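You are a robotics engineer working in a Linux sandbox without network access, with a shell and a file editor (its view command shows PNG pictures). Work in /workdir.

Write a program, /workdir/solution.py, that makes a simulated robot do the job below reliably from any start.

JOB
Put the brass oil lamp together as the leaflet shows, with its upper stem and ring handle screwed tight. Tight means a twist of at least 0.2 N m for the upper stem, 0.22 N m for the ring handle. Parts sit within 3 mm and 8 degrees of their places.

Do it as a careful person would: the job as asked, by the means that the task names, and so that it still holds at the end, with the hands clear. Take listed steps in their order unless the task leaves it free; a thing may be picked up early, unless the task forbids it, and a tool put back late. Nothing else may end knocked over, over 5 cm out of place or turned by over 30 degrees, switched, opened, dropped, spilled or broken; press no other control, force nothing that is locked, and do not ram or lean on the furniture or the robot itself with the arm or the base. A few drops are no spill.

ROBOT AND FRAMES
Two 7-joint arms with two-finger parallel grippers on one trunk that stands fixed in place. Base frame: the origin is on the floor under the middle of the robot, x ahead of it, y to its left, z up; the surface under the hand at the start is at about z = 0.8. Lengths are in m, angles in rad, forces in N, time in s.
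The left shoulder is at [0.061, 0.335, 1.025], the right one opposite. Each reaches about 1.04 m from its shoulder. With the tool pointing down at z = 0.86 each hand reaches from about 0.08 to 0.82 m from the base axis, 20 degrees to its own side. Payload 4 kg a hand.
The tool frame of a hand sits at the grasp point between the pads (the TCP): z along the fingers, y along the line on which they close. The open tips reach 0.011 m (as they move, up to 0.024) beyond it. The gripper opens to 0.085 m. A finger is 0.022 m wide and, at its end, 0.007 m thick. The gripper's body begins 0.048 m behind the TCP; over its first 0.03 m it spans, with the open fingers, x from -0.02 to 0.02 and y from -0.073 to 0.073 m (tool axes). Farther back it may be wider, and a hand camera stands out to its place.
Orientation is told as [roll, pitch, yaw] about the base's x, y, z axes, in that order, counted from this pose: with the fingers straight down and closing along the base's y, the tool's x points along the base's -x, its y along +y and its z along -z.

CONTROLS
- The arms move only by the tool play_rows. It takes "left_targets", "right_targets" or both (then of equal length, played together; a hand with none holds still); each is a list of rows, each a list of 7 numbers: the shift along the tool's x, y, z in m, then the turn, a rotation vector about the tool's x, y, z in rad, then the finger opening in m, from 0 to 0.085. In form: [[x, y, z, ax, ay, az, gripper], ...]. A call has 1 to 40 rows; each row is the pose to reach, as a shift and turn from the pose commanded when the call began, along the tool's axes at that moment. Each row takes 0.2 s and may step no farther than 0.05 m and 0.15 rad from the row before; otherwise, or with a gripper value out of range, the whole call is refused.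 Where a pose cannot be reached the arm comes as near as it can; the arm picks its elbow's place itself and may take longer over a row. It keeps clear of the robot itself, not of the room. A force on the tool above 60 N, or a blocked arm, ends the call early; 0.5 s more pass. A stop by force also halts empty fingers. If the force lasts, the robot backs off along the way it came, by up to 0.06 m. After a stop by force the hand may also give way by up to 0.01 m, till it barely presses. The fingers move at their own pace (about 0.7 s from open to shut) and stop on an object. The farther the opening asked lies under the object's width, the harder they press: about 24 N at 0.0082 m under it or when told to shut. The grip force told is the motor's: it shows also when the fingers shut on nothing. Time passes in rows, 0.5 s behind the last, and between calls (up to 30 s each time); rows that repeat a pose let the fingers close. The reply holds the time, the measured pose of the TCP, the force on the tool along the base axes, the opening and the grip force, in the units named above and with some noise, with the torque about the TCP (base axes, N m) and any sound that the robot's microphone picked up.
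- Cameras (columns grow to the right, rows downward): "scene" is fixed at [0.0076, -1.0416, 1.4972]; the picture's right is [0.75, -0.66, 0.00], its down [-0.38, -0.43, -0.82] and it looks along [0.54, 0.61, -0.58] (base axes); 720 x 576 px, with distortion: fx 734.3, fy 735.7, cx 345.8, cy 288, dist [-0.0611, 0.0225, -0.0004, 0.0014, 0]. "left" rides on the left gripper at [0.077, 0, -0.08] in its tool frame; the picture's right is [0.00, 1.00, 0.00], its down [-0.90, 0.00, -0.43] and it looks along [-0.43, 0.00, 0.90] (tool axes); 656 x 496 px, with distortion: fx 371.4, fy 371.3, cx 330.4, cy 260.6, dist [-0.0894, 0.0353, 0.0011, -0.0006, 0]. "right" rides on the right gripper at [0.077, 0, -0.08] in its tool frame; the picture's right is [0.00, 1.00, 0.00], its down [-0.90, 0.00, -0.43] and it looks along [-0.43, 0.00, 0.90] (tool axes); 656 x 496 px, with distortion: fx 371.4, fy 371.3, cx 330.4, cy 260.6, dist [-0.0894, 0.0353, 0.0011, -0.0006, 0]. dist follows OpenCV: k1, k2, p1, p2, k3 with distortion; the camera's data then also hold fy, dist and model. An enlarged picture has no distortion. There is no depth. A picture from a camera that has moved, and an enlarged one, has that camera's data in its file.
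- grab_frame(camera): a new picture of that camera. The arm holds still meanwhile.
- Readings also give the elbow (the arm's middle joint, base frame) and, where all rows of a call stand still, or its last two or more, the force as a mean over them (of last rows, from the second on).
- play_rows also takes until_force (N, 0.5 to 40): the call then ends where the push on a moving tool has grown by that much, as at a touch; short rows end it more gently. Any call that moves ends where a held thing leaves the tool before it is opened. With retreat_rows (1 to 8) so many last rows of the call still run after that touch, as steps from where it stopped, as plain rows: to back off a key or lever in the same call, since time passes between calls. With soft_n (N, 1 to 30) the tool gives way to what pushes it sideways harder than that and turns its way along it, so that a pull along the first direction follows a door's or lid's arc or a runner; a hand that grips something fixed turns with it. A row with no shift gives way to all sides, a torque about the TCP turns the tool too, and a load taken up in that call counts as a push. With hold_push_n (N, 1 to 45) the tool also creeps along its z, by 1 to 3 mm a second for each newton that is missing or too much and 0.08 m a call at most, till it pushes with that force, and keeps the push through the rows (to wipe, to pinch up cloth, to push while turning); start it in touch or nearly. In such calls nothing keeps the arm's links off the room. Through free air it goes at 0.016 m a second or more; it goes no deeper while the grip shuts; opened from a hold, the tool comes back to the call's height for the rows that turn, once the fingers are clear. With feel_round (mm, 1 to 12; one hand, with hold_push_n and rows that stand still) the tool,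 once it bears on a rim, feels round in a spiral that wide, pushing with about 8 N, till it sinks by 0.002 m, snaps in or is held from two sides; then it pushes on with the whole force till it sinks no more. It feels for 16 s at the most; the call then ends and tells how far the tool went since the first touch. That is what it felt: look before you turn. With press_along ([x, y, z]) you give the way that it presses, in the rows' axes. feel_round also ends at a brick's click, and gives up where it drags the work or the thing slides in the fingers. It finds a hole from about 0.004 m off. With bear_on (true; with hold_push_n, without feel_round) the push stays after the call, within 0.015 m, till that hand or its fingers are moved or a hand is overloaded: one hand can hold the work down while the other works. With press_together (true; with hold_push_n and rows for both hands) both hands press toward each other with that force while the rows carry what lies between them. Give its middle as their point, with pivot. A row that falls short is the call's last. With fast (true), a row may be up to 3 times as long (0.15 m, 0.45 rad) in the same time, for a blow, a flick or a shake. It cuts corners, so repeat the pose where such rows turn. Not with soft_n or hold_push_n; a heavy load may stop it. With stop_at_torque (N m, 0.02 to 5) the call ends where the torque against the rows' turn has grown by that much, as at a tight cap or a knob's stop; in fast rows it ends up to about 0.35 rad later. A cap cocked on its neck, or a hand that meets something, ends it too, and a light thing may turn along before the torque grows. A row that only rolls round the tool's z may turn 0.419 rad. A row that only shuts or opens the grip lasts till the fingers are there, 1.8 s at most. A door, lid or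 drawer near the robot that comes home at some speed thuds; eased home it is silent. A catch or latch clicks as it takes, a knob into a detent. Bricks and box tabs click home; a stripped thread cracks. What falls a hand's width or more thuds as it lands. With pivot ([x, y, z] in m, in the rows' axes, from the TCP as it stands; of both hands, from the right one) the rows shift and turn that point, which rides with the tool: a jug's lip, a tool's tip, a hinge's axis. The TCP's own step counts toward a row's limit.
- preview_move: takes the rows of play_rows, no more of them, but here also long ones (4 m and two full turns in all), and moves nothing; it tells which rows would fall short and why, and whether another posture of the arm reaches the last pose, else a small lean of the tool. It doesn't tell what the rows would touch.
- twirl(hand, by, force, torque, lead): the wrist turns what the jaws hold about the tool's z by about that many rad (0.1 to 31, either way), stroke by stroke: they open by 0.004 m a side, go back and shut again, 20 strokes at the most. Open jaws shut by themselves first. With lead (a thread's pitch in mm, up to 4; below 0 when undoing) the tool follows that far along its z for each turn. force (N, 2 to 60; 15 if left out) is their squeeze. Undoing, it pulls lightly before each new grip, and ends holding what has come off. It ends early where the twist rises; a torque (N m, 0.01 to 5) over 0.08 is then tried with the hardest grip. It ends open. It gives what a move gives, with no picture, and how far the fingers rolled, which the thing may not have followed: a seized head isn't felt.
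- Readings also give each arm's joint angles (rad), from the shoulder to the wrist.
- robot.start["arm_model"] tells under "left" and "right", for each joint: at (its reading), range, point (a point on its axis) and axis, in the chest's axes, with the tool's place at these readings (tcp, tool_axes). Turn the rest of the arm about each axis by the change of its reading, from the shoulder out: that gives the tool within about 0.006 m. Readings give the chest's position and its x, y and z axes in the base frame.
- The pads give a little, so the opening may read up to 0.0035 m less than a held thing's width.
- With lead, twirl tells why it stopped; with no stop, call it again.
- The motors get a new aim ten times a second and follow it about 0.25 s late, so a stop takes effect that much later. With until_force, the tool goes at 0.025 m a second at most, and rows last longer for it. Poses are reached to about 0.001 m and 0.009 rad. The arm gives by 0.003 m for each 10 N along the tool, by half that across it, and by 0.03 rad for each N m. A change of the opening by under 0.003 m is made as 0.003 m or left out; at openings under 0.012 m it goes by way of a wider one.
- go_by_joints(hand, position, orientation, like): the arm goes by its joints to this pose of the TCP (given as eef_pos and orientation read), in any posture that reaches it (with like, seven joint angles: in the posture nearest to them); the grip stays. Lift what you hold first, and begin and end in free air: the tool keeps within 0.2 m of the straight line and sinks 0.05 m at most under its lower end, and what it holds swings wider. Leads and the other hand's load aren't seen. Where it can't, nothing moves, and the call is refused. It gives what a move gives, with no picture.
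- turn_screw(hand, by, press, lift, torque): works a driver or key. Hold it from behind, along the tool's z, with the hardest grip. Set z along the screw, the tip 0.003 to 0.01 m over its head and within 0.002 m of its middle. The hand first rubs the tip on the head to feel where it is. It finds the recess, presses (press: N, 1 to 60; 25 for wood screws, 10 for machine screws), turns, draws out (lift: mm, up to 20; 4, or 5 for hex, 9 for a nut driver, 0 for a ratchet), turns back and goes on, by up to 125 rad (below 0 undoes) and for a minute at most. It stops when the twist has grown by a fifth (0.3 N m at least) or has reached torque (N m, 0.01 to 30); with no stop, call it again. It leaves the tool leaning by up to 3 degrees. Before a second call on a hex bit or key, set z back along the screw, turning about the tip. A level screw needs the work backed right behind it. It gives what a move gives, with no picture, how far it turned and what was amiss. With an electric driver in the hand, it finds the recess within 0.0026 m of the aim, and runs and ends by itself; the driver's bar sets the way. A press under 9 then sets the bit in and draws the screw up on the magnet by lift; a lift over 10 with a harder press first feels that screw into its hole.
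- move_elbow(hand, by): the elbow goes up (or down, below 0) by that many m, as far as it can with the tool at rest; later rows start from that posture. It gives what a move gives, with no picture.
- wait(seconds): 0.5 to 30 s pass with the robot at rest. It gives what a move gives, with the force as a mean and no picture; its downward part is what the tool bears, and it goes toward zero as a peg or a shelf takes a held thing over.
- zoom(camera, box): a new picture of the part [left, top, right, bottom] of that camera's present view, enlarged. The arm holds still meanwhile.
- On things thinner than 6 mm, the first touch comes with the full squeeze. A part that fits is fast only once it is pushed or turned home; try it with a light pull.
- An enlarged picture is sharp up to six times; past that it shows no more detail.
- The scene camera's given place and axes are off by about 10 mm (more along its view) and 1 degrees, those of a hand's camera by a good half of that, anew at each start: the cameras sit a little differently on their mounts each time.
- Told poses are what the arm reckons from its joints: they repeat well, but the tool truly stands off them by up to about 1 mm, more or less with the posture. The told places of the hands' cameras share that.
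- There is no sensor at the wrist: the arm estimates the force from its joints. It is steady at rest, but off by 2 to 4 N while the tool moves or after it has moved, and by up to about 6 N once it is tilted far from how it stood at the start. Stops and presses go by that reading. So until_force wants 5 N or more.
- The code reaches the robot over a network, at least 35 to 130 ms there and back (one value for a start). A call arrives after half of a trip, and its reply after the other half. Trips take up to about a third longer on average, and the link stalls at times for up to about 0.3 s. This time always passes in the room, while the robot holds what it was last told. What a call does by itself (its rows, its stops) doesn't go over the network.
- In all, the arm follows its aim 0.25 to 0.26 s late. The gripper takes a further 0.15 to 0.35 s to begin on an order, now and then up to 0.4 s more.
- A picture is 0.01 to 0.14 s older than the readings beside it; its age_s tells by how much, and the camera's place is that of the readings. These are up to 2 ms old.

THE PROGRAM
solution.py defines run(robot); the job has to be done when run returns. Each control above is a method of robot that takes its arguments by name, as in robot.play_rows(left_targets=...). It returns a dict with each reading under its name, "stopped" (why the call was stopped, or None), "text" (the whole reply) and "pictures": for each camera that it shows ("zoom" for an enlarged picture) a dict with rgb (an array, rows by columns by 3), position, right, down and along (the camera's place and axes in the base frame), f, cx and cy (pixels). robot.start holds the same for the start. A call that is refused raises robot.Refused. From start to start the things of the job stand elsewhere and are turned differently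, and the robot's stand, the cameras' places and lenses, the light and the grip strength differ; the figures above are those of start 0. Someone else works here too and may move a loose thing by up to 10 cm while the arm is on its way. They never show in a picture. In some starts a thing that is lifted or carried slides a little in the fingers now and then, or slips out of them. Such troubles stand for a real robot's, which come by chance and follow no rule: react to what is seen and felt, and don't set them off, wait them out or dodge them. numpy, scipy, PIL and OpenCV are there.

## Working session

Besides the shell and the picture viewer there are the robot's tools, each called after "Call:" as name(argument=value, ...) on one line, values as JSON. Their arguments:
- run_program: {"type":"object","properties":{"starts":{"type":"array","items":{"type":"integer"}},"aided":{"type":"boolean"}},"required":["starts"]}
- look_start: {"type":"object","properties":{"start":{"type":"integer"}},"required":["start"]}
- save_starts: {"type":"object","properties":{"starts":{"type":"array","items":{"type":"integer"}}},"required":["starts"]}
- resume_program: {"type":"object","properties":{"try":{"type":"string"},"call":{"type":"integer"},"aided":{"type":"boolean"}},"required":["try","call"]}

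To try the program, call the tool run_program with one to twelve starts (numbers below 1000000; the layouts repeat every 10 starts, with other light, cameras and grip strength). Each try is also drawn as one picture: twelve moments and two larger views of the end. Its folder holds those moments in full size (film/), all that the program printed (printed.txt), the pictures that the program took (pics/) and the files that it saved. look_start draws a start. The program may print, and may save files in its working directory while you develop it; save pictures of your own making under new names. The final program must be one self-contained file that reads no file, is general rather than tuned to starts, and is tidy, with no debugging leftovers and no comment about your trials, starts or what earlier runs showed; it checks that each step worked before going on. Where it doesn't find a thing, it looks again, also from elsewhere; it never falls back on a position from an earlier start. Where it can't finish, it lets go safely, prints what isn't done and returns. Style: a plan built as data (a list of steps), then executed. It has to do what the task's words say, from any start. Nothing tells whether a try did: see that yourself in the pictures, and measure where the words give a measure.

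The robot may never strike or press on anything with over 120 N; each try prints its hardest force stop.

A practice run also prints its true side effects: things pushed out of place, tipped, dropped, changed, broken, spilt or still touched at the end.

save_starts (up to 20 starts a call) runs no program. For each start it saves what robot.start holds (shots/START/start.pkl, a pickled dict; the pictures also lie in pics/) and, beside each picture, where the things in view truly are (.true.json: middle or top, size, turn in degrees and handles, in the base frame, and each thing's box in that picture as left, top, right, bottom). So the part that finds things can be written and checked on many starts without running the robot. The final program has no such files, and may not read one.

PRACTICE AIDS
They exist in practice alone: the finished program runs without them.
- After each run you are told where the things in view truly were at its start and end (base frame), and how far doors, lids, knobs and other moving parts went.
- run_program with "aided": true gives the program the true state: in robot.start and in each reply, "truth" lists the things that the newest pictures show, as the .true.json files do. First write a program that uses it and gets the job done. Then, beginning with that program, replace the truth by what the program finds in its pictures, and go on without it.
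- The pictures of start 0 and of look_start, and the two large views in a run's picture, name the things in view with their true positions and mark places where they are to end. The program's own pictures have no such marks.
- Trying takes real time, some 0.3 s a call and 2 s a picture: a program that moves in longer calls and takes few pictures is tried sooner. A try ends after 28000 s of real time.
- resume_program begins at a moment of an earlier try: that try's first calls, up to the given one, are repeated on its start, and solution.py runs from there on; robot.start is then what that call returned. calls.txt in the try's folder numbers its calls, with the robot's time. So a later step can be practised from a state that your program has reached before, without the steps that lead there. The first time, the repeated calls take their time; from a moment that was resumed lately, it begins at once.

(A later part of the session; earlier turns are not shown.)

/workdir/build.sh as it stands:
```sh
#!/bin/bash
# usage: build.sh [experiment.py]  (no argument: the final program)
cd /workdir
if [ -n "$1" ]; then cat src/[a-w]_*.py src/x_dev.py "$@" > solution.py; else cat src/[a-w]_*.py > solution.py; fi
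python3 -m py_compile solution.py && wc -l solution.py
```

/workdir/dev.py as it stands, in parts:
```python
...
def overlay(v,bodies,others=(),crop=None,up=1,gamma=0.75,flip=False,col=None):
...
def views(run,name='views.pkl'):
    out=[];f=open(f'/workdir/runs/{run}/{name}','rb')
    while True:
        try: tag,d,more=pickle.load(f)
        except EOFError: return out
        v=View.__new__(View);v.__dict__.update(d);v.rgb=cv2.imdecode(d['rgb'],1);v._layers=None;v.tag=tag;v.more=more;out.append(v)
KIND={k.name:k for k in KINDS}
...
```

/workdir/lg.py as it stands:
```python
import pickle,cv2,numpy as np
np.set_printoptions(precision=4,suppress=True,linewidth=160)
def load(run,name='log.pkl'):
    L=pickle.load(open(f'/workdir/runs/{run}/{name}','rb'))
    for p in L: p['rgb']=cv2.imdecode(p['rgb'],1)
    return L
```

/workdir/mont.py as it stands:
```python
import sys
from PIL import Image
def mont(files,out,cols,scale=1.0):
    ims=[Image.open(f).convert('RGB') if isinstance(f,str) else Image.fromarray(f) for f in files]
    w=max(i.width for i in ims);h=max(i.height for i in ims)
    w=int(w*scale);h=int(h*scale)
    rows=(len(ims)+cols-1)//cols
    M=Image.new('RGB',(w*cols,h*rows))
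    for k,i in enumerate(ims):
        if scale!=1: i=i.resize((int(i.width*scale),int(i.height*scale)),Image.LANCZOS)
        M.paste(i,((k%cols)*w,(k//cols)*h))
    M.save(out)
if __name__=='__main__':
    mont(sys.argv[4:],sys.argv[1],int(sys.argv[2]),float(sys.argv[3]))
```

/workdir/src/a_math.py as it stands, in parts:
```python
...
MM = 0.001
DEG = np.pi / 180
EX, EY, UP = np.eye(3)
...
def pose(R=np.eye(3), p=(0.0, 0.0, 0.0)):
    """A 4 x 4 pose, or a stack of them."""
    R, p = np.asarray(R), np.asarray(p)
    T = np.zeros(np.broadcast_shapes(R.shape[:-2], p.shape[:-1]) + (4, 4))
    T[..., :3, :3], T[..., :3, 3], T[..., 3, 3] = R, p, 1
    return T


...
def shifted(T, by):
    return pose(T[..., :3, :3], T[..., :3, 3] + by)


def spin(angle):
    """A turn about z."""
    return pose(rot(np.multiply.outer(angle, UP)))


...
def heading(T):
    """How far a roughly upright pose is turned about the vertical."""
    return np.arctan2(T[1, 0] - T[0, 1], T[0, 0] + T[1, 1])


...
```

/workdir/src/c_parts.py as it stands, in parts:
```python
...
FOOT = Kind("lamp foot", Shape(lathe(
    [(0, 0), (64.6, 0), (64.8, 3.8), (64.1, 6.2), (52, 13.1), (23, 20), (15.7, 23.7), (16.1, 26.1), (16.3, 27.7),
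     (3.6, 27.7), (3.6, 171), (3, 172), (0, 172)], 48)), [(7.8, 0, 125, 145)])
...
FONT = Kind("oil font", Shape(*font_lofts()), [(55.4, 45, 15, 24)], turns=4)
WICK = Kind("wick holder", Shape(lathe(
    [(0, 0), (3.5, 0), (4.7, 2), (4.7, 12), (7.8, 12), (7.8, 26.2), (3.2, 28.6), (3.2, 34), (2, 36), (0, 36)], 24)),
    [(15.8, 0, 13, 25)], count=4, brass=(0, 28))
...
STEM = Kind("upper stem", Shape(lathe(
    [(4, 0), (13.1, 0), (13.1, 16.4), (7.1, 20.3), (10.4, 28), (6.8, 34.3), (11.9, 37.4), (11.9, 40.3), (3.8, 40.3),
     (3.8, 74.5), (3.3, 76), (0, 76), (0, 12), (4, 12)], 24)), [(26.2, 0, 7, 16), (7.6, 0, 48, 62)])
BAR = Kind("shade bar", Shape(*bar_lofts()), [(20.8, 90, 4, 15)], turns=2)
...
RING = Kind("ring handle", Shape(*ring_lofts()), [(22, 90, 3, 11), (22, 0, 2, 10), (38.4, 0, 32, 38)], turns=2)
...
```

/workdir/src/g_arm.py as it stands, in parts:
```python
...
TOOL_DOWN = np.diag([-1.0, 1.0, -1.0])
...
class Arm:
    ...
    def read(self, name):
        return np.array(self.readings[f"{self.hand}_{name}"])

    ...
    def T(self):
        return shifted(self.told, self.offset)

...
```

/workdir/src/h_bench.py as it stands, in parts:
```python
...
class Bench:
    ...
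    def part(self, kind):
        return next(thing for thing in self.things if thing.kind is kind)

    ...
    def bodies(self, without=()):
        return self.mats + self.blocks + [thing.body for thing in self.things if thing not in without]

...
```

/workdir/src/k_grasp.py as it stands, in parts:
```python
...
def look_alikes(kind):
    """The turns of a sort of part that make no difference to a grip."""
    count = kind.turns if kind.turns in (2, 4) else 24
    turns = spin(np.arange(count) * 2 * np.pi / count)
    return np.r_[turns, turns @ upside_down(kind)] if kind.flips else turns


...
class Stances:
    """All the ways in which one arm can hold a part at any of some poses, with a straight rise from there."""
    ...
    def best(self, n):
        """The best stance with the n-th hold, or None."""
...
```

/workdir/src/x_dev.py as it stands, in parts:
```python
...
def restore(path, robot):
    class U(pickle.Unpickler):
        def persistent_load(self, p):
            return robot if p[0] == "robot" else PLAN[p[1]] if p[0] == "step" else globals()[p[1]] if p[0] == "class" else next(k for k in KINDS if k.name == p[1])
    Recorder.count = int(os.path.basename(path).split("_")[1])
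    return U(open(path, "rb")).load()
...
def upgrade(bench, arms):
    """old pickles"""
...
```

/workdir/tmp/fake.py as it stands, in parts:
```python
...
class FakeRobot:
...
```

```bash
cd /workdir; cat src/o_place.py src/p_steps.py src/x_dev.py; cat dev.py; cat tmp/e9.py; cat tmp/fake.py
```

```text
# ---------------------------------------------------------------- room on the table

RING_TOP = 0.285


def lamp_spot(bench, arms):
    """A place for the foot on the bare table, near enough for a hand to come straight down on the lamp's top."""
    y, back = (g.ravel() for g in np.meshgrid(np.arange(-0.16, 0.161, 0.005), np.arange(0.075, 0.26, 0.005)))
    spots = np.c_[np.polyval(bench.edge, y) + back, y, np.full(len(y), bench.table)]
    cost = np.min([arm.chain.postures(tool_pose(spots + RING_TOP * UP, 0, 0))[1].min(1) for arm in arms.values()], 0)
    cost += 0.6 * ramp(back, 0.11, 0.075) + 2 * np.abs(y - bench.part(FOOT).T[1, 3])
    cost[bench.ground(spots, FOOT.shape.high[0] + 5 * MM) > bench.table] = np.inf
    if len(bench.clutter):
        cost += 5 * ramp(cKDTree(bench.clutter[:, :2]).query(spots[:, :2])[0], 0.2, 0.08) ** 2
    for thing in bench.things:
        if thing.kind is not FOOT:
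            away = reach_of(thing, spots)
            cost += 0.6 * (away < FOOT_ROOM) + 0.15 * ramp(away, FOOT_ROOM + 0.03, FOOT_ROOM)
    if np.isinf(cost.min()):
        raise Trouble("the table has no free place for the foot within reach")
    return spots[cost.argmin()]


FOOT_ROOM = 0.075


def reach_of(thing, spots):
    """How near a thing comes to each of these spots, seen from above."""
    return cKDTree(apply(thing.T, thing.kind.shape.cloud(3 * MM))[:, :2]).query(spots[..., :2])[0]


def free_spots(bench, thing, count=2):
    """Level places with room round them where a thing can be put for a while, the best first."""
    radius = thing.kind.shape.radius
    spots = np.dstack([field_points(0.015), np.zeros(field_points(0.015).shape[:2])]).reshape(-1, 3)
    spots[:, 2] = bench.ground(spots, radius + 5 * MM)
    points = np.concatenate([bench.clutter] + [apply(T, shape.cloud(6 * MM)) for shape, T in bench.bodies([thing])[len(bench.mats):]])
    room = np.minimum(cKDTree(points[:, :2]).query(spots[:, :2])[0], np.linalg.norm((spots - bench.spot)[:, :2], axis=1) - 0.09) - radius
    inside = spots[:, 0] - np.polyval(bench.edge, spots[:, 1]) - radius
    cost = 3 * ramp(room, 0.07, 0.01) ** 2 + ramp(inside, 0.08, 0.02) + 3 * np.abs(spots[:, 0] - 0.58) + np.linalg.norm(spots - thing.middle, axis=1)
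    cost += 0.3 * (spots[:, 2] == bench.table)
    cost[(room < 0.01) | (inside < 0.02) | (np.abs(spots[:, 1]) > 0.4) | (spots[:, 2] != bench.ground(spots, -radius - 5 * MM))] = np.inf
    found = []
    while len(found) < count and np.isfinite(cost.min()):
        found.append(spots[cost.argmin()])
        cost[np.linalg.norm(spots - found[-1], axis=1) < 0.1] = np.inf
    return found


def resting_poses(bench, kind, spot):
    """The poses in which a sort of part can rest at a spot, the upright ones first."""
    poses = []
    for R in resting(kind):
        T = grounded(bench, kind, R, spot)
        poses.append(pose(p=spot) @ spin(np.arange(24) * np.pi / 12) @ pose(p=-spot) @ T)
    return np.concatenate(poses)


# ---------------------------------------------------------------- the steps

YAWS = spin(np.arange(24) * np.pi / 12)


def best_transfer(bench, arms, thing, goal):
    best = None
    for arm in sorted(arms.values(), key=lambda arm: -SIDE[arm.hand] * thing.middle[1]):
        best = plan_transfer(bench, arm, thing, goal, best.cost - 0.3 if best else np.inf) or best
    note("plan", thing.kind.name, describe(best))  # dev
    return best


def table_goals(bench, thing):
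    """Free places on the table for a thing, the upright poses there preferred."""
    for spot in free_spots(bench, thing, 3):
        poses = resting_poses(bench, thing.kind, spot)
        yield Goal(poses, 0.03, 2 * np.arccos(np.clip(poses[:, 2, 2], -1, 1)))


def put_away(bench, arm):
    """Puts down what an arm holds: where it came from or at a free place."""
    for goal in itertools.chain([Goal(arm.origin[None], 0.035)], table_goals(bench, arm.load)):
        stance = stance_with_load(bench, arm, goal)
        if stance:
            return set_down(bench, arm, stance)
    raise Trouble(f"there is no place to put down the {arm.load.kind.name}")


def set_aside(bench, arms, thing):
    """Moves a thing to a free place, as upright as one grip can get it."""
    transfer = next(filter(None, (best_transfer(bench, arms, thing, goal) for goal in table_goals(bench, thing))), None)
    if not transfer:
        raise Trouble(f"there is no way to take the {thing.kind.name}")
    pick(bench, transfer, thing)
    set_down(bench, transfer.arm, transfer.place)


def take(bench, arms, thing, goal):
    """Gets a thing into a hand that can put it at a goal, by way of the table if need be; gives that arm and its stance."""
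    for arm in (arm for arm in arms.values() if arm.load):
        stance = arm.load is thing and stance_with_load(bench, arm, goal)
        if stance:
            return arm, stance
        put_away(bench, arm)
    for _ in range(3):
        transfer = best_transfer(bench, arms, thing, goal)
        if transfer:
            pick(bench, transfer, thing)
            return transfer.arm, transfer.place
        set_aside(bench, arms, thing)
    raise Trouble(f"there is no way to bring the {thing.kind.name} to its place")


def stand(bench, arms, step):
    """Stands the foot where a hand can come straight down on the finished lamp."""
    foot = bench.part(FOOT)
    bench.spot = lamp_spot(bench, arms)
    note("spot", bench.spot / MM, foot.T[:3, 3] / MM, bench.edge)  # dev
    for arm in arms.values():
        choose_rest(bench, arm, bench.spot)
    for thing in bench.things:
        if thing is not foot and reach_of(thing, bench.spot) < FOOT_ROOM:
            set_aside(bench, arms, thing)
    arm, stance = take(bench, arms, foot, Goal(shifted(YAWS, bench.spot), 0.035))
    set_down(bench, arm, stance)
    foot.T = pose(p=foot.T[:3, 3])
    check_seats(bench, arms, [foot])
    return foot


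def seats(bench, step):
    """The poses in which a step's part may end."""
    host = bench.part(step.host)
    turns = look_alikes(SHADE) if step.kind is SHADE else YAWS
    if step.kind is BAR:
        turns = spin(heading(bench.part(FONT).T) - heading(host.T)) @ look_alikes(FONT)
    return host.T @ shifted(turns, np.array(step.seat) * MM)


def mount(bench, arms, step):
    """Slides a part over its rod or into its socket and lets it settle."""
    host, depth = bench.part(step.host), step.depth * MM
    held = [arm.load for arm in arms.values()]
    thing = min((thing for thing in bench.loose if thing.kind is step.kind), key=lambda thing: (thing not in held, -thing.middle[2]))
    arm, stance = take(bench, arms, thing, Goal(seats(bench, step), depth + 14 * MM))
    carry(bench, arm, stance)
    for _ in range(5):
        mouth = seats(bench, step)[0, :3, 3] + depth * UP
        arm.line(showing_pose(bench, arm, mouth))
        change = sight(bench, arm, host, mouth)
        if departure(stance.part, thing, stance.tool @ arm.hold) > 5 * MM:
            raise Trouble(f"the {thing.kind.name} has slid in the fingers")
        if change < 2.5 * MM:
            poses = seats(bench, step)
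            seat = poses[np.argmax((poses[:, :3, :3] * stance.part[:3, :3]).sum((1, 2)))]
            if slide_in(arm, stance, seat @ inv(arm.hold), depth, step.short * MM):
                break
            withdraw(arm)
    else:
        raise Trouble(f"the {thing.kind.name} does not go into its seat")
    thing.T, thing.host = seat, host
    let_go(arm)
    bench.done[step] = thing
    check_seats(bench, arms, [thing])
    return thing


def screw(bench, arms, step):
    """Screws a part that stands on its thread tight, with the hand coming straight down on it."""
    thing = bench.part(step.kind)
    hold, poses = pose(TOOL_DOWN, np.array(step.grip) * MM * (0, 0, 1)), thing.T @ look_alikes(thing.kind)
    options = [(Stances(bench, arm, thing, poses, 0.0, hold[None], [step.grip[1] * MM]).best(0), arm) for arm in arms.values()]
    stance, arm = min((option for option in options if option[0]), key=lambda option: option[0].cost, default=(None, None))
    if not stance:
        raise Trouble(f"no hand can come down on the {thing.kind.name}")
    note("screw", arm.hand, stance.cost, stance.q_back)  # dev
    reach_round(bench, arm, thing, stance, [arm, arm.other], 2 * MM)
    start = arm.T
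    tight = wind_home(arm, step.twist)
    turned = spin(heading(arm.T @ inv(start)) if thing.kind.turns else 0.0)
    thing.T = shifted(pose(thing.T[:3, :3]) @ turned, apply(thing.host.T, np.array(step.seat) * MM))
    withdraw(arm)
    if not tight:
        raise Trouble(f"the {thing.kind.name} does not get tight")
    check_seats(bench, arms, [thing])
    return thing


def finish(bench, arms, step):
    """Takes the hands away and checks the parts that nothing holds down."""
    for arm in arms.values():
        get_ready(bench, arm)
    check_seats(bench, arms, [thing for thing in bench.things if thing.kind in (WICK, BAR, RING, SHADE)])


@dataclass(eq=False)
class Step:
    """One thing to do. Lengths are in mm.

    seat: where the part ends in its host's frame; depth: how far it slides to get there; short: how high over it the fingers open.
    grip: the width that the fingers turn round and the height of the TCP over the part's underside; twist: how tight, in N m.
    """
    action: callable
    kind: Kind = None
    host: Kind = None
    seat: tuple = None
    depth: float = 0.0
    short: float = 2.0
    grip: tuple = None
    twist: float = 0.0


PLAN = [
    Step(stand, FOOT),
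    Step(mount, BALUSTER, FOOT, (0, 0, 28), 144),
    Step(mount, PAN, FOOT, (0, 0, 66), 106),
    Step(mount, BEAD, FOOT, (0, 0, 82), 90),
    Step(mount, FONT, FOOT, (0, 0, 100), 72),
    *[Step(mount, WICK, FONT, (x, y, 28), 12) for x, y in ((58, 0), (0, 58), (-58, 0), (0, -58))],
    Step(mount, LID, FOOT, (0, 0, 140), 32),
    Step(mount, STEM, FOOT, (0, 0, 165), 7, short=-1),
    Step(screw, STEM, seat=(0, 0, 160), grip=(0, 26, 34), twist=0.2),
    Step(mount, BAR, STEM, (0, 0, 40.3), 35.7),
    Step(mount, COLLAR, STEM, (0, 0, 56.3), 19.7),
    Step(mount, RING, STEM, (0, 0, 72), 4, short=-3),
    Step(screw, RING, seat=(0, 0, 68.3), grip=(0, 36, 50), twist=0.22),
    *[Step(mount, SHADE, BAR, (x, 0, 2.2), 13.8) for x in (58, -58)],
    Step(finish),
]


# ================================================================ development only
import pickle, time, os, sys, glob
np.set_printoptions(precision=2, suppress=True, linewidth=200)
def keep(view, tag, **more):
    d = {k: v for k, v in view.__dict__.items() if k not in ("layers", "brass")}
    d["rgb"] = cv2.imencode(".png", view.rgb)[1]
    with open("views.pkl", "ab") as f:
        pickle.dump((tag, d, dict(more, call=Recorder.count)), f)
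    return view
def _fmt(w):
    if isinstance(w, (float, np.floating)): return "%.2f" % w
    if isinstance(w, (list, tuple)): return "(" + " ".join(map(_fmt, w)) + ")"
    return str(w)
def note(*words):
    with open("log.txt", "a") as f:
        print("#", Recorder.count, "cpu%.0f" % time.process_time(), *map(_fmt, words), file=f)
class Recorder:
    count = 0
    def __init__(self, robot):
        self.robot, self.Refused, self.start = robot, robot.Refused, robot.start
    def __getattr__(self, control):
        def call(**a):
            hand = a.get("hand") or a.get("camera") or ("left" if "left_targets" in a else "right")
            rows = a.get(hand + "_targets")
            opts = {k: (np.round(v, 3).tolist() if not isinstance(v, str) else v) for k, v in a.items() if "targets" not in k and k not in ("hand", "camera", "like", "orientation")}
            what = f"{control} {hand[0]} " + (f"n{len(rows)} {np.array(rows[-1]) * (1000, 1000, 1000, 57.3, 57.3, 57.3, 1000)} " if rows else "") + str(opts or "")
            try:
                r = getattr(self.robot, control)(**a)
            except self.robot.Refused as e:
                print("R", what, "REFUSED", e, file=open("log.txt", "a")); raise
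            Recorder.count += 1
            with open("log.txt", "a") as f:
                if hand + "_eef_pos" in r:
                    g = lambda n: np.array(r[f"{hand}_{n}"])
                    print(Recorder.count, "t%.0f" % r["time"], what, "->", g("eef_pos") * 1000, "F", g("force").round(1), "M", g("moment"), "gap %.1f/%.0f" % (g("finger_gap") * 1000, g("finger_force")), (r["stopped"] or "").replace("the force on the tool changed by as much as was asked", "TOUCH").replace("; the commanded pose now lies on the row's line, as far along as the tool got", ""), file=f)
                    known = ("time:", "left_", "right_", "chest", "truth", "left joints allow", "right joints allow", "stopped in row")
                    rest = [l for l in r["text"].split("\n") if l.strip() and not l.startswith(known)]
                    if rest: print("    TEXT", " | ".join(rest)[:600], file=f)
                else:
                    print(Recorder.count, what, file=f)
            return r
        return call
class _P(pickle.Pickler):
    def persistent_id(self, o):
        if isinstance(o, Kind): return ("kind", o.name)
        if isinstance(o, Recorder): return ("robot",)
        if isinstance(o, Step): return ("step", PLAN.index(o))
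        if isinstance(o, type) and o.__module__ == Kind.__module__: return ("class", o.__name__)
    def reducer_override(self, o):
        if type(o).__module__ == Kind.__module__ and not isinstance(o, type) and not callable(o):
            return (object.__new__, (type(o),), {k: v for k, v in o.__dict__.items() if k not in ("layers", "brass", "pictures")})
        return NotImplemented
def checkpoint(name, state):
    note("CHECKPOINT", name)
    with open(f"state_{Recorder.count:04d}_{name}.pkl", "wb") as f:
        _P(f).dump(state)
def restore(path, robot):
    class U(pickle.Unpickler):
        def persistent_load(self, p):
            return robot if p[0] == "robot" else PLAN[p[1]] if p[0] == "step" else globals()[p[1]] if p[0] == "class" else next(k for k in KINDS if k.name == p[1])
    Recorder.count = int(os.path.basename(path).split("_")[1])
    return U(open(path, "rb")).load()
def describe(transfer):
    def one(st):
        z = st.tool[:3, 2]
        return 'tilt %.0f az %.0f camz %.2f open %.0f c %.2f' % (np.degrees(np.arccos(-z[2])), np.degrees(np.arctan2(z[1], z[0])), st.tool[2, 0], st.opening * 1000, st.cost)
    return transfer and '%s %.2f w%.0f | %s | %s' % (transfer.arm.hand, transfer.cost, transfer.width * 1000, one(transfer.pick), one(transfer.place))
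def upgrade(bench, arms):
    """old pickles"""
    bench.done = {}
    for a in arms.values(): a.stance = a.origin = None
    for t in bench.things: t.host, t.lost = None, False
    for step in PLAN:
        c = [t for t in bench.things if t.kind is step.kind and getattr(t, "mounted", False)]
        if c and step.action is mount:
            t = min(c, key=lambda t: np.linalg.norm(t.T[:3, 3] - apply(bench.part(step.host).T, np.array(step.seat) * MM)))
            t.host = bench.part(step.host); bench.done[step] = t
        elif c: bench.done[step] = c[0]
    return bench, arms
"""dev helpers: loads src modules into one namespace"""
import glob,os,sys,pickle,time,json
sys.path.insert(0,'/workdir')
for _f in sorted(glob.glob('/workdir/src/[a-x]_*.py')):
    exec(compile(open(_f).read(),_f,'exec'),globals())
def keep(v,*a,**k): return v
VERBOSE=True
def note(*w):
    if VERBOSE: print(*map(_fmt,w))
from mont import mont
from lg import load
def overlay(v,bodies,others=(),crop=None,up=1,gamma=0.75,flip=False,col=None):
    im=(255*(v.rgb/255.)**gamma).astype(np.uint8)
    if up!=1: im=cv2.resize(im,None,fx=up,fy=up,interpolation=cv2.INTER_CUBIC)
    allp=[]
    for i,(s,T) in enumerate(bodies):
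        at,n,l,o=visible_edges(v,s,T,[*others,*[b for j,b in enumerate(bodies) if j!=i],*fingers_in(v)],most=3000)
        uv=(v.project(at)[0]+.5)*up-.5; allp.append(uv)
        for p,k,nn in zip(uv,o,n):
            t=np.array([nn[1],-nn[0]])*1.5
            cv2.line(im,tuple(((p-t)*16).astype(int).tolist()),tuple(((p+t)*16).astype(int).tolist()),col or ((255,0,255) if k else (0,255,255)),1,cv2.LINE_AA,4)
    if crop is not None and len(np.concatenate(allp)):
        P=np.concatenate(allp);a=np.maximum(P.min(0)-crop,0).astype(int);b=(P.max(0)+crop).astype(int);im=im[a[1]:b[1],a[0]:b[0]]
    return np.ascontiguousarray(im[::-1,::-1] if flip else im)
def views(run,name='views.pkl'):
    out=[];f=open(f'/workdir/runs/{run}/{name}','rb')
    while True:
        try: tag,d,more=pickle.load(f)
        except EOFError: return out
        v=View.__new__(View);v.__dict__.update(d);v.rgb=cv2.imdecode(d['rgb'],1);v._layers=None;v.tag=tag;v.more=more;out.append(v)
KIND={k.name:k for k in KINDS}
def truth(start):
    d={}
    for c in ('scene','left','right'):
        for t in json.load(open(f'/workdir/shots/{start%10}/pics/000_{c}.true.json'))['things']: d[(t['name'],tuple(t['centre']))]=t
    return [t for t in d.values() if t['name'] in KIND]
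def truth_thing(t):
    k=KIND[t['name']];R=rot(UP*t['yaw']*DEG)
    return Thing(k,pose(R,np.array(t['centre'])-R@k.shape.middle))
def state(run,name):
    f=sorted(glob.glob(f'/workdir/runs/{run}/state_*_{name}.pkl'))[0]
    return restore(f,None)
def survey_views(run):
    b,arms=state(run,'survey')[:2]
    for a in arms.values(): a.gain=np.ones(3,np.float32)
    V=[arms[v.hand].correct(v) for v in views(run) if v.tag=='survey']
    for a in arms.values(): balance(a,V[::2],b.table)
    return b,arms,[arms[v.hand].correct(v) for v in V]
SURVEYS=['011_start10','011_start11','011_start12','011_start13','010_start4','010_start5','011_start16','011_start17','012_start18','012_start19']
def start_of(run): return int(run.split('start')[1])
CLOSE=['013_start2%d'%i for i in range(5)]+['014_start2%d'%i for i in range(5,10)]
def run(robot):
    robot = Recorder(robot)
    bench, arms = upgrade(*restore("/workdir/runs/018_start34/state_0467_twirled.pkl", robot))
    stem, arm = bench.part(STEM), arms["right"]
    stem.T = pose(p=bench.part(FOOT).T[:3, 3] + 0.160 * UP)
    arm.line(shifted(arm.T, 0.07 * UP))
    check_seats(bench, arms, [stem, bench.part(FONT)])
    for step in PLAN:
        if step not in bench.done:
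            bench.done[step] = step.action(bench, arms, step)
            checkpoint("s%d" % PLAN.index(step), (bench, arms))
"""kinematic stand-in for the robot: moves are exact, pictures blank"""
from dev import *
class FakeRobot:
    class Refused(Exception): pass
    def __init__(self,arms):
        self.arms=arms;self.n=0;self.pics=0;self.trace=[]
        for a in arms.values(): a.robot=self
    def put(self,a,q,gap=None):
        T=a.chain.forward(q[None])[0][0];h=a.hand;self.n+=1;self.trace.append((h,q))
        r={h+'_joint angles':q,h+'_eef_pos':T[:3,3],h+'_orientation':Rotation.from_matrix(T[:3,:3]@TOOL_DOWN).as_euler('xyz'),'stopped':None,'text':''}
        if gap is not None: r[h+'_finger_gap']=gap
        return r
    def play_rows(self,**k):
        h='left' if 'left_targets' in k else 'right';a=self.arms[h];R=np.array(k[h+'_targets'])
        T=a.chain.forward(a.q[None])[0][0]@pose(rot(R[:,3:6]),R[:,:3]);p=a.chain.follow(a.q,T)
        if p is None: print('FAKE falls short');p=[a.q]
        return self.put(a,p[-1],R[-1,6])
    def go_by_joints(self,hand,position,orientation,like): return self.put(self.arms[hand],np.array(like))
    def zoom(self,camera,box):
        a=self.arms[camera];C=a.told@CAMERA;self.pics+=1
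        return {'pictures':{'zoom':dict(f=1000,cx=328,cy=248,rgb=np.zeros((496,656,3),np.uint8),right=C[:3,0],down=C[:3,1],along=C[:3,2],position=C[:3,3])}}
```

```bash
cd /workdir; cat > tmp/t30.py <<'EOF'
from dev import *
from tmp.fake import FakeRobot
bench,arms=upgrade(*restore("/workdir/runs/018_start34/state_0467_twirled.pkl", None))
FakeRobot(arms)
foot=bench.part(FOOT); print(foot.T[:3,3], bench.edge, bench.table)
stem=bench.part(STEM); stem.T=pose(p=foot.T[:3,3]+0.160*UP)
ring=bench.part(RING); ring.T=pose(p=stem.T[:3,3]+0.072*UP)
bar=bench.part(BAR); bar.T=shifted(spin(heading(bench.part(FONT).T)),stem.T[:3,3]+0.0403*UP)
for yaw in (0,45,90,135):
  ring.T=shifted(spin(yaw*DEG),stem.T[:3,3]+0.072*UP)
  for hand,arm in arms.items():
    hold=pose(TOOL_DOWN,(0,0,0.050))
    s=Stances(bench,arm,ring,ring.T@look_alikes(RING),0.0,hold[None],[0.036]).best(0)
    print(yaw,hand,s and (s.cost,s.opening,(s.back-s.tool)[:3,3],s.q_back))
EOF
python3 -m tmp.t30
```

```text
[ 0.6254 -0.0892  0.8005] (np.float64(0.006163716316223143), np.float64(0.4973565936088562)) 0.7998716954131707
0 left None
0 right (np.float64(1.4787512922436323), 0.054, array([-0.045,  0.   ,  0.   ]), array([ 0.4282,  0.6701, -0.0085,  0.7821,  0.0052,  1.6894, -0.4339]))
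45 left None
45 right (np.float64(1.4839792080474679), 0.054, array([-0.0318, -0.0318,  0.    ]), array([ 0.3684,  0.6688, -0.008 ,  0.7843,  0.005 ,  1.6883,  0.4115]))
90 left None
90 right (np.float64(1.5422744730563631), 0.054, array([ 0.   , -0.045,  0.   ]), array([ 0.2283,  0.7845, -0.3595,  0.6004,  0.257 ,  1.7825,  1.1379]))
135 left None
135 right (np.float64(1.5340933792543725), 0.054, array([-0.0318,  0.0318,  0.    ]), array([ 0.4697,  0.7643, -0.0034,  0.6037,  0.0023,  1.7734, -1.2567]))
```

```bash
cd /workdir; ./build.sh tmp/e9.py
```

```text
2344 solution.py
```

Call:
resume_program(try="018_start34", call=467)

```text
start 34: the program crashed; ended at 856 s after 16 calls; force stops 0; side effects: none; picture: runs/022_start34/film.png
truly, at the start (base frame, m): lamp foot middle [0.699, -0.064, 0.886], turned -92.0 degrees; baluster middle [0.544, 0.227, 0.833], turned -55.0 degrees; drip pan middle [0.725, 0.24, 0.822], turned -90.0 degrees; brass bead middle [0.554, 0.136, 0.823], turned -3.0 degrees; oil font middle [0.71, 0.11, 0.834], turned -45.0 degrees; wick holder middle [0.57, 0.27, 0.822], turned -90.0 degrees; wick holder middle [0.564, 0.31, 0.818], turned -158.0 degrees; wick holder middle [0.62, 0.27, 0.822], turned -90.0 degrees; wick holder middle [0.62, 0.22, 0.822], turned -90.0 degrees; font lid middle [0.585, -0.205, 0.824], turned -90.0 degrees; shade bar middle [0.659, -0.288, 0.822], turned -178.0 degrees; fluted collar middle [0.578, -0.378, 0.82], turned -52.0 degrees; lamp shade middle [0.75, -0.22, 0.85], turned 0.0 degrees; lamp shade middle [0.75, -0.295, 0.85], turned 0.0 degrees; upper stem middle [0.785, -0.186, 0.826], turned -169.0 degrees; ring handle middle [0.639, -0.388, 0.822], turned -136.0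 degrees
truly, at the end (base frame, m): lamp foot middle [0.627, -0.09, 0.886], turned -90.0 degrees; baluster middle [0.628, -0.089, 0.847], turned 160.0 degrees; drip pan middle [0.628, -0.089, 0.874], turned 174.0 degrees; brass bead middle [0.627, -0.09, 0.891], turned 8.0 degrees; oil font middle [0.628, -0.09, 0.92], turned -6.0 degrees; wick holder middle [0.686, -0.096, 0.946], turned -81.0 degrees; wick holder middle [0.57, -0.084, 0.946], turned -39.0 degrees; wick holder middle [0.634, -0.033, 0.946], turned -129.0 degrees; wick holder middle [0.621, -0.148, 0.946], turned -117.0 degrees; font lid middle [0.628, -0.089, 0.95], turned -81.0 degrees; shade bar middle [0.659, -0.288, 0.822], turned -178.0 degrees; fluted collar middle [0.578, -0.378, 0.82], turned -52.0 degrees; lamp shade middle [0.75, -0.22, 0.85], turned 0.0 degrees; lamp shade middle [0.75, -0.295, 0.85], turned 0.0 degrees; upper stem middle [0.627, -0.09, 0.998], turned 171.0 degrees; ring handle middle [0.639, -0.388, 0.822], turned -136.0 degrees
Traceback (most recent call last):
  File "solution.py", line 2340, in run
    check_seats(bench, arms, [stem, bench.part(FONT)])
    ~~~~~~~~~~~^^^^^^^^^^^^^^^^^^^^^^^^^^^^^^^^^^^^^^^
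  File "solution.py", line 1873, in check_seats
    raise Trouble(f"not in its seat: {', '.join(lost)}")
<run_path>.Trouble: not in its seat: wick holder, wick holder
```

```bash
cd /workdir; ls runs | tail -3; cut -c1-260 runs/022_start34/log.txt
```

```text
020_start34
021_start34
022_start34
468 t829 play_rows r n4 [  0.   -0.7 -70.    0.    0.    0.   44. ]  -> [ 627.1  -90.  1065.9] F [-0.4  1.1 -0.3] M [ 0.05 -0.16 -0.14] gap 44.5/0 
469 zoom l {'box': [193, 71, 461, 273]}
470 zoom r {'box': [88, 61, 577, 431]}
# 470 cpu2 check lamp foot [0.64 0.87] [  9. 162.] [ 0.18 -0.85  0.51] [-0.  0.  0.]
# 470 cpu2 check oil font [0.49 0.51] [419. 506.] [ 0.47 -0.22  0.26] [-0.    0.   -1.41]
# 470 cpu2 check wick holder [0.28 0.15] [112.  92.] [-2.5   0.59 -2.6 ] [0.56 0.1  1.26]
# 470 cpu2 check wick holder [0.66 0.55] [74. 73.] [ 0.27  0.21 -1.8 ] [ 0.19 -0.2   1.2 ]
# 470 cpu2 check wick holder [0.34 0.28] [83. 77.] [-1.3   2.29 -1.26] [-0.45  0.06  1.15]
# 470 cpu2 check wick holder [0.52 0.67] [72. 70.] [ 0.31  0.01 -1.42] [0.29 0.   1.52]
# 470 cpu2 check upper stem [0.66 0.61] [272. 220.] [ 0.52  0.19 -0.27] [-0.54  0.5  -0.18]
471 t831 play_rows r n1 [ 0.  0.  0.  0.  0.  0. 85.]  -> [ 627.2  -90.2 1065.9] F [-0.5  1.1 -0.1] M [ 0.05 -0.17 -0.14] gap 84.8/0 
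472 t837 go_by_joints r {'position': [0.654, -0.172, 1.102]} -> [ 654.3 -171.9 1101.7] F [ 0.6  0.4 -1.9] M [ 0.19 -0.06 -0.13] gap 84.8/0 
473 zoom r {'box': [412, 105, 582, 232]}
474 zoom r {'box': [251, 126, 412, 248]}
475 t843 go_by_joints r {'position': [0.633, -0.117, 1.105]} -> [ 632.6 -116.5 1104.8] F [-0.7 -0.2  0. ] M [ 0.16 -0.36  0.  ] gap 84.8/0 
476 t849 go_by_joints r {'position': [0.63, -0.051, 1.102]} -> [ 630.3  -51.  1102. ] F [0.1 0.3 3.3] M [ 0.04 -0.16 -0.14] gap 84.8/0 
477 zoom r {'box': [250, 125, 410, 246]}
478 t851 play_rows r n6 [  31.88  -88.38 -131.66  -11.27    0.21  -19.64   85.  ]  -> [ 501.5  -47.4 1199.5] F [-0.1  0.4  3. ] M [ 0.   -0.01 -0.14] gap 84.8/0 
479 t852 play_rows r n4 [49.1   0.43 84.92 -0.01 -0.21  0.18 85.  ]  -> [ 501.1  -47.3 1101.3] F [-0.5  0.5  3. ] M [-0.01  0.13 -0.17] gap 84.8/0 
480 zoom r {'box': [249, 126, 410, 247]}
481 zoom r {'box': [289, 229, 408, 318]}
482 t856 play_rows r n16 [-68.16 -56.3   30.34  12.3   35.1   91.04  85.  ]  -> [ 548.7 -127.4 1110. ] F [ 0.3  0.4 -0.1] M [ 0.11 -0.05 -0.09] gap 84.8/0 
483 zoom r {'box': [251, 129, 411, 249]}
# 483 cpu3 check oil font [0.57 0.52 0.44] [167. 329. 210.] [0.71 0.86 0.31] [-0.   -0.   -0.01]
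# 483 cpu3 check wick holder [0.19 0.14 0.21] [84. 96. 80.] [-2.08 -1.58 -0.26] [-0.03  0.21 -0.04]
# 483 cpu3 check oil font [0.5  0.59 0.4 ] [136. 127.  54.] [ 0.38  0.49 -0.08] [ 0.   -0.    0.41]
# 483 cpu3 check wick holder [0.29 0.07 0.48] [106.  96.  17.] [-1.8  -1.24  0.05] [-0.16 -0.02 -0.44]
```

```bash
cd /workdir; cat tmp/v.py; O=1 python3 -m tmp.v 022_start34 check 0 8 3 0.8
```

```text
"""montage of kept views: run tag(s) first_call last_call [cols] [scale]"""
from dev import *
run,tags,a,b=sys.argv[1:5];cols=int(sys.argv[5]) if sys.argv[5:] else 4;sc=float(sys.argv[6]) if sys.argv[6:] else .55
ims=[]
for v in views(run):
    if v.tag in tags.split(',') and int(a)<=v.more['call']<=int(b):
        m=v.more;bodies=[(KIND[m['kind']].shape,m['T'])] if 'kind' in m and os.environ.get('O') else []
        if 'host' in m and bodies: bodies.append((KIND[m['host']].shape,m['H']))
        im=overlay(v,bodies,[(KIND[n].shape,T) for n,T in m.get('others',[])],flip=v.T[2,1]>0)
        cv2.putText(im,'%d %s %s'%(m['call'],v.tag,v.hand[0]),(5,30),0,1,(255,0,0),2);ims.append(im)
mont(ims,'tmp/o.png',cols,sc)Traceback (most recent call last):
  File "<frozen runpy>", line 203, in _run_module_as_main
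  File "<frozen runpy>", line 88, in _run_code
  File "/workdir/tmp/v.py", line 11, in <module>
    mont(ims,'tmp/o.png',cols,sc)
    ~~~~^^^^^^^^^^^^^^^^^^^^^^^^^
  File "/workdir/mont.py", line 5, in mont
    w=max(i.width for i in ims);h=max(i.height for i in ims)
ValueError: max() iterable argument is empty
```

```bash
cd /workdir; cat > tmp/v.py <<'EOF'
"""montage of kept views: run tag(s) first_call last_call [cols] [scale]; O=1 overlays expected, O=2 fitted"""
from dev import *
run,tags,a,b=sys.argv[1:5];cols=int(sys.argv[5]) if sys.argv[5:] else 4;sc=float(sys.argv[6]) if sys.argv[6:] else .55
ims=[];O=os.environ.get('O')
for v in views(run):
    if v.tag in tags.split(',') and int(a)<=v.more['call']<=int(b):
        m=v.more;bodies=[(KIND[m['kind']].shape,m['T'])] if 'kind' in m and O else []
        if 'host' in m and bodies: bodies.append((KIND[m['host']].shape,m['H']))
        others=[(KIND[n].shape,T) for n,T in m.get('others',[])]
        if 'fitted' in m and O: bodies,others=[(KIND[n].shape,T) for n,T in m['fitted']],[]
        im=overlay(v,bodies,others,flip=v.T[2,1]>0)
        cv2.putText(im,'%d %s %s'%(m['call'],v.tag,v.hand[0]),(5,30),0,1,(255,0,0),2);ims.append(im)
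mont(ims,'tmp/o.png',cols,sc)
EOF
O=1 python3 -m tmp.v 022_start34 check 0 999 3 0.85
```

```text
(no output)
```

View /workdir/tmp/o.png

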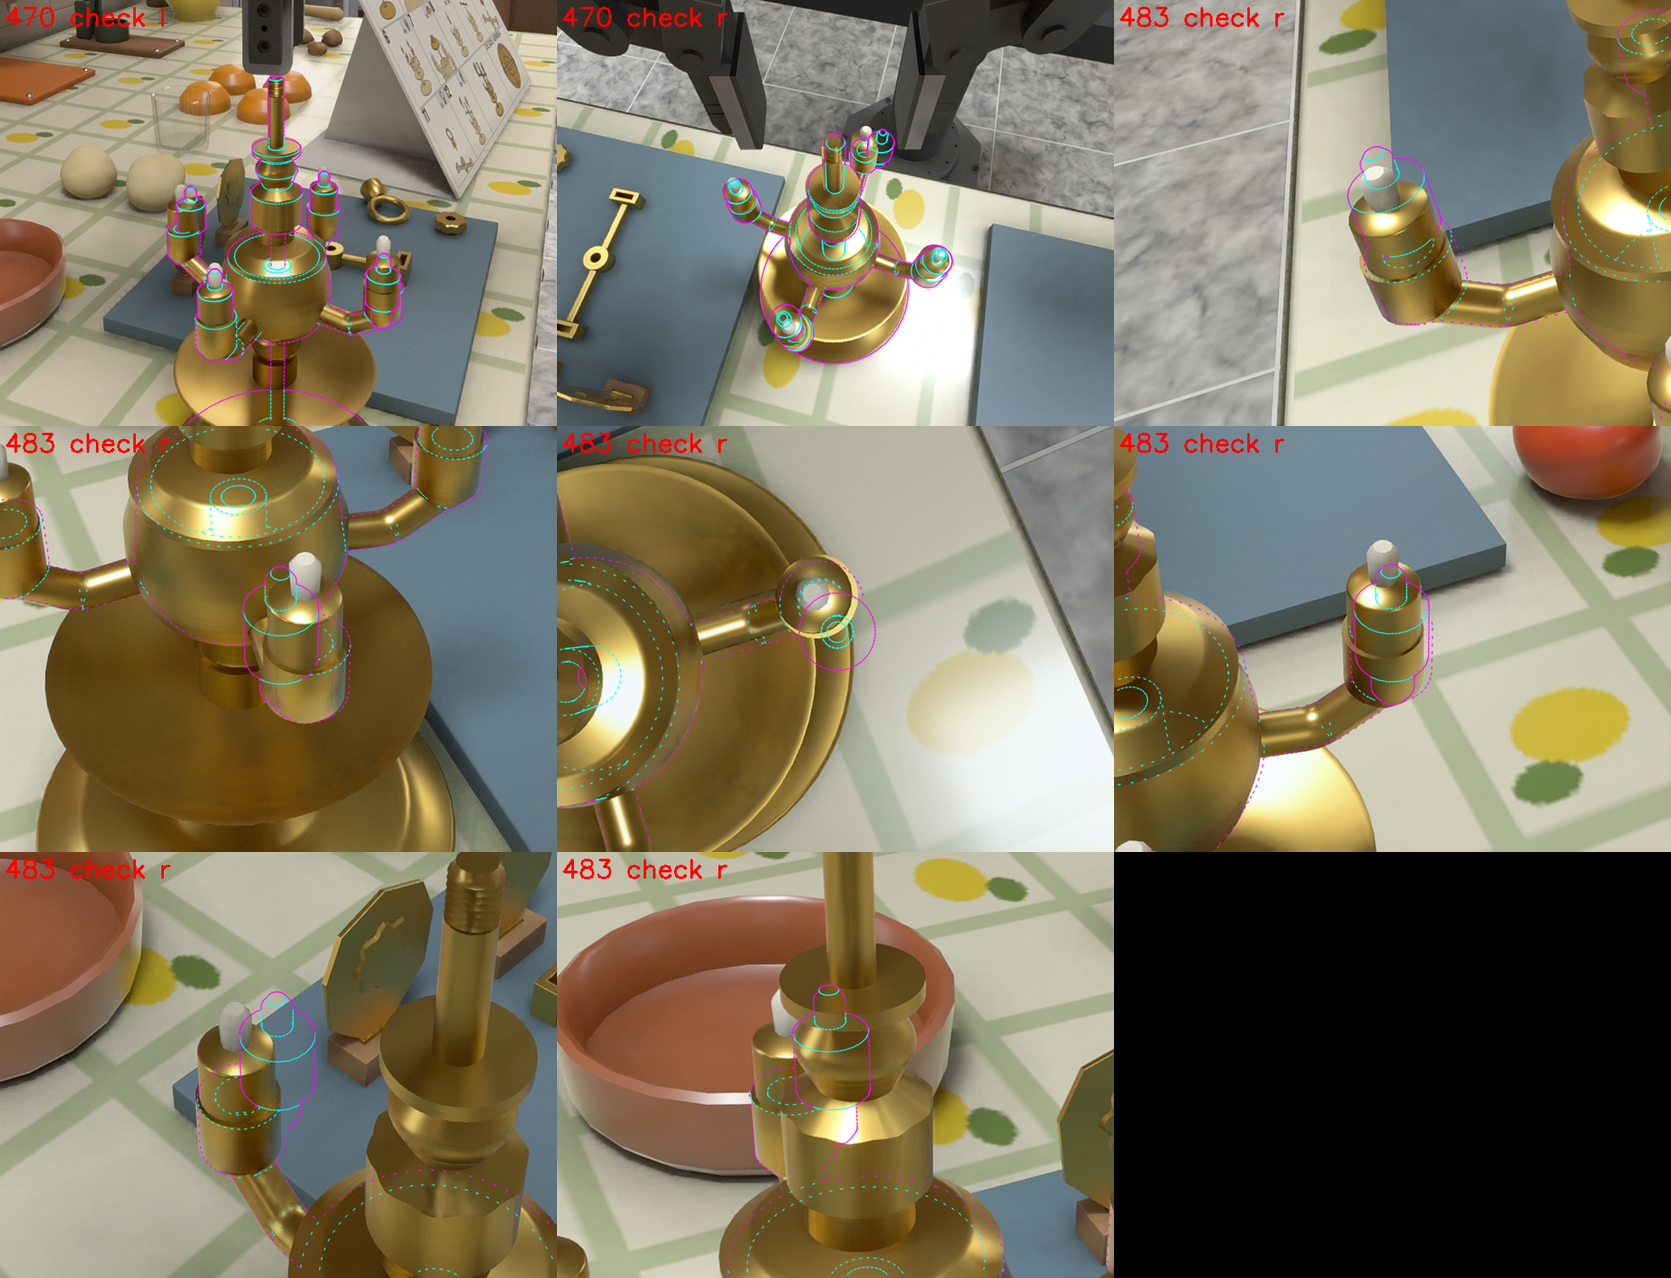

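```bash
cd /workdir; python3 - <<'EOF'
p='src/x_dev.py';s=open(p).read()
s=s.replace("""t.host = bench.part(step.host); bench.done[step] = t
""","""t.host = bench.part(step.host); bench.done[step] = t
            if t.kind is WICK: t.T = t.host.T @ pose(p=np.array(step.seat) * MM)
""")
open(p,'w').write(s)
EOF
./build.sh tmp/e9.py
```

```text
2345 solution.py
```

Call:
resume_program(try="018_start34", call=467)

```text
start 34: the program crashed; ended at 886 s after 45 calls; force stops 0; side effects: velon crown is still touched; picture: runs/023_start34/film.png
truly, at the start (base frame, m): lamp foot middle [0.699, -0.064, 0.886], turned -92.0 degrees; baluster middle [0.544, 0.227, 0.833], turned -55.0 degrees; drip pan middle [0.725, 0.24, 0.822], turned -90.0 degrees; brass bead middle [0.554, 0.136, 0.823], turned -3.0 degrees; oil font middle [0.71, 0.11, 0.834], turned -45.0 degrees; wick holder middle [0.57, 0.27, 0.822], turned -90.0 degrees; wick holder middle [0.564, 0.31, 0.818], turned -158.0 degrees; wick holder middle [0.62, 0.27, 0.822], turned -90.0 degrees; wick holder middle [0.62, 0.22, 0.822], turned -90.0 degrees; font lid middle [0.585, -0.205, 0.824], turned -90.0 degrees; shade bar middle [0.659, -0.288, 0.822], turned -178.0 degrees; fluted collar middle [0.578, -0.378, 0.82], turned -52.0 degrees; lamp shade middle [0.75, -0.22, 0.85], turned 0.0 degrees; lamp shade middle [0.75, -0.295, 0.85], turned 0.0 degrees; upper stem middle [0.785, -0.186, 0.826], turned -169.0 degrees; ring handle middle [0.639, -0.388, 0.822], turned -136.0 degrees
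truly, at the end (base frame, m): lamp foot middle [0.627, -0.09, 0.886], turned -90.0 degrees; baluster middle [0.628, -0.089, 0.847], turned 160.0 degrees; drip pan middle [0.628, -0.089, 0.874], turned 174.0 degrees; brass bead middle [0.627, -0.09, 0.891], turned 8.0 degrees; oil font middle [0.628, -0.09, 0.92], turned -6.0 degrees; wick holder middle [0.686, -0.096, 0.946], turned -81.0 degrees; wick holder middle [0.57, -0.084, 0.946], turned -39.0 degrees; wick holder middle [0.634, -0.033, 0.946], turned -129.0 degrees; wick holder middle [0.621, -0.148, 0.946], turned -117.0 degrees; font lid middle [0.628, -0.089, 0.95], turned -81.0 degrees; shade bar middle [0.627, -0.089, 1.008], turned 173.0 degrees; fluted collar middle [0.606, -0.09, 1.054], turned -98.0 degrees; lamp shade middle [0.75, -0.22, 0.85], turned 0.0 degrees; lamp shade middle [0.75, -0.295, 0.85], turned 0.0 degrees; upper stem middle [0.627, -0.09, 0.998], turned 171.0 degrees; ring handle middle [0.639, -0.388, 0.822], turned -136.0 degrees
solution.py:1854: RuntimeWarning: invalid value encountered in divide
  note("check", thing.kind.name, guess.borne / guess.shown, (guess.shown / MM).round(), off / MM, rotvec(guess.T[:3, :3] @ thing.T[:3, :3].T) / DEG)  # dev
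Traceback (most recent call last):
  File "solution.py", line 2344, in run
    bench.done[step] = step.action(bench, arms, step)
                       ~~~~~~~~~~~^^^^^^^^^^^^^^^^^^^
  File "solution.py", line 2173, in mount
    change = sight(bench, arm, host, mouth)
  File "solution.py", line 1834, in sight
    raise Trouble(f"the pictures don't show the {thing.kind.name} in the fingers")
<run_path>.Trouble: the pictures don't show the fluted collar in the fingers
```

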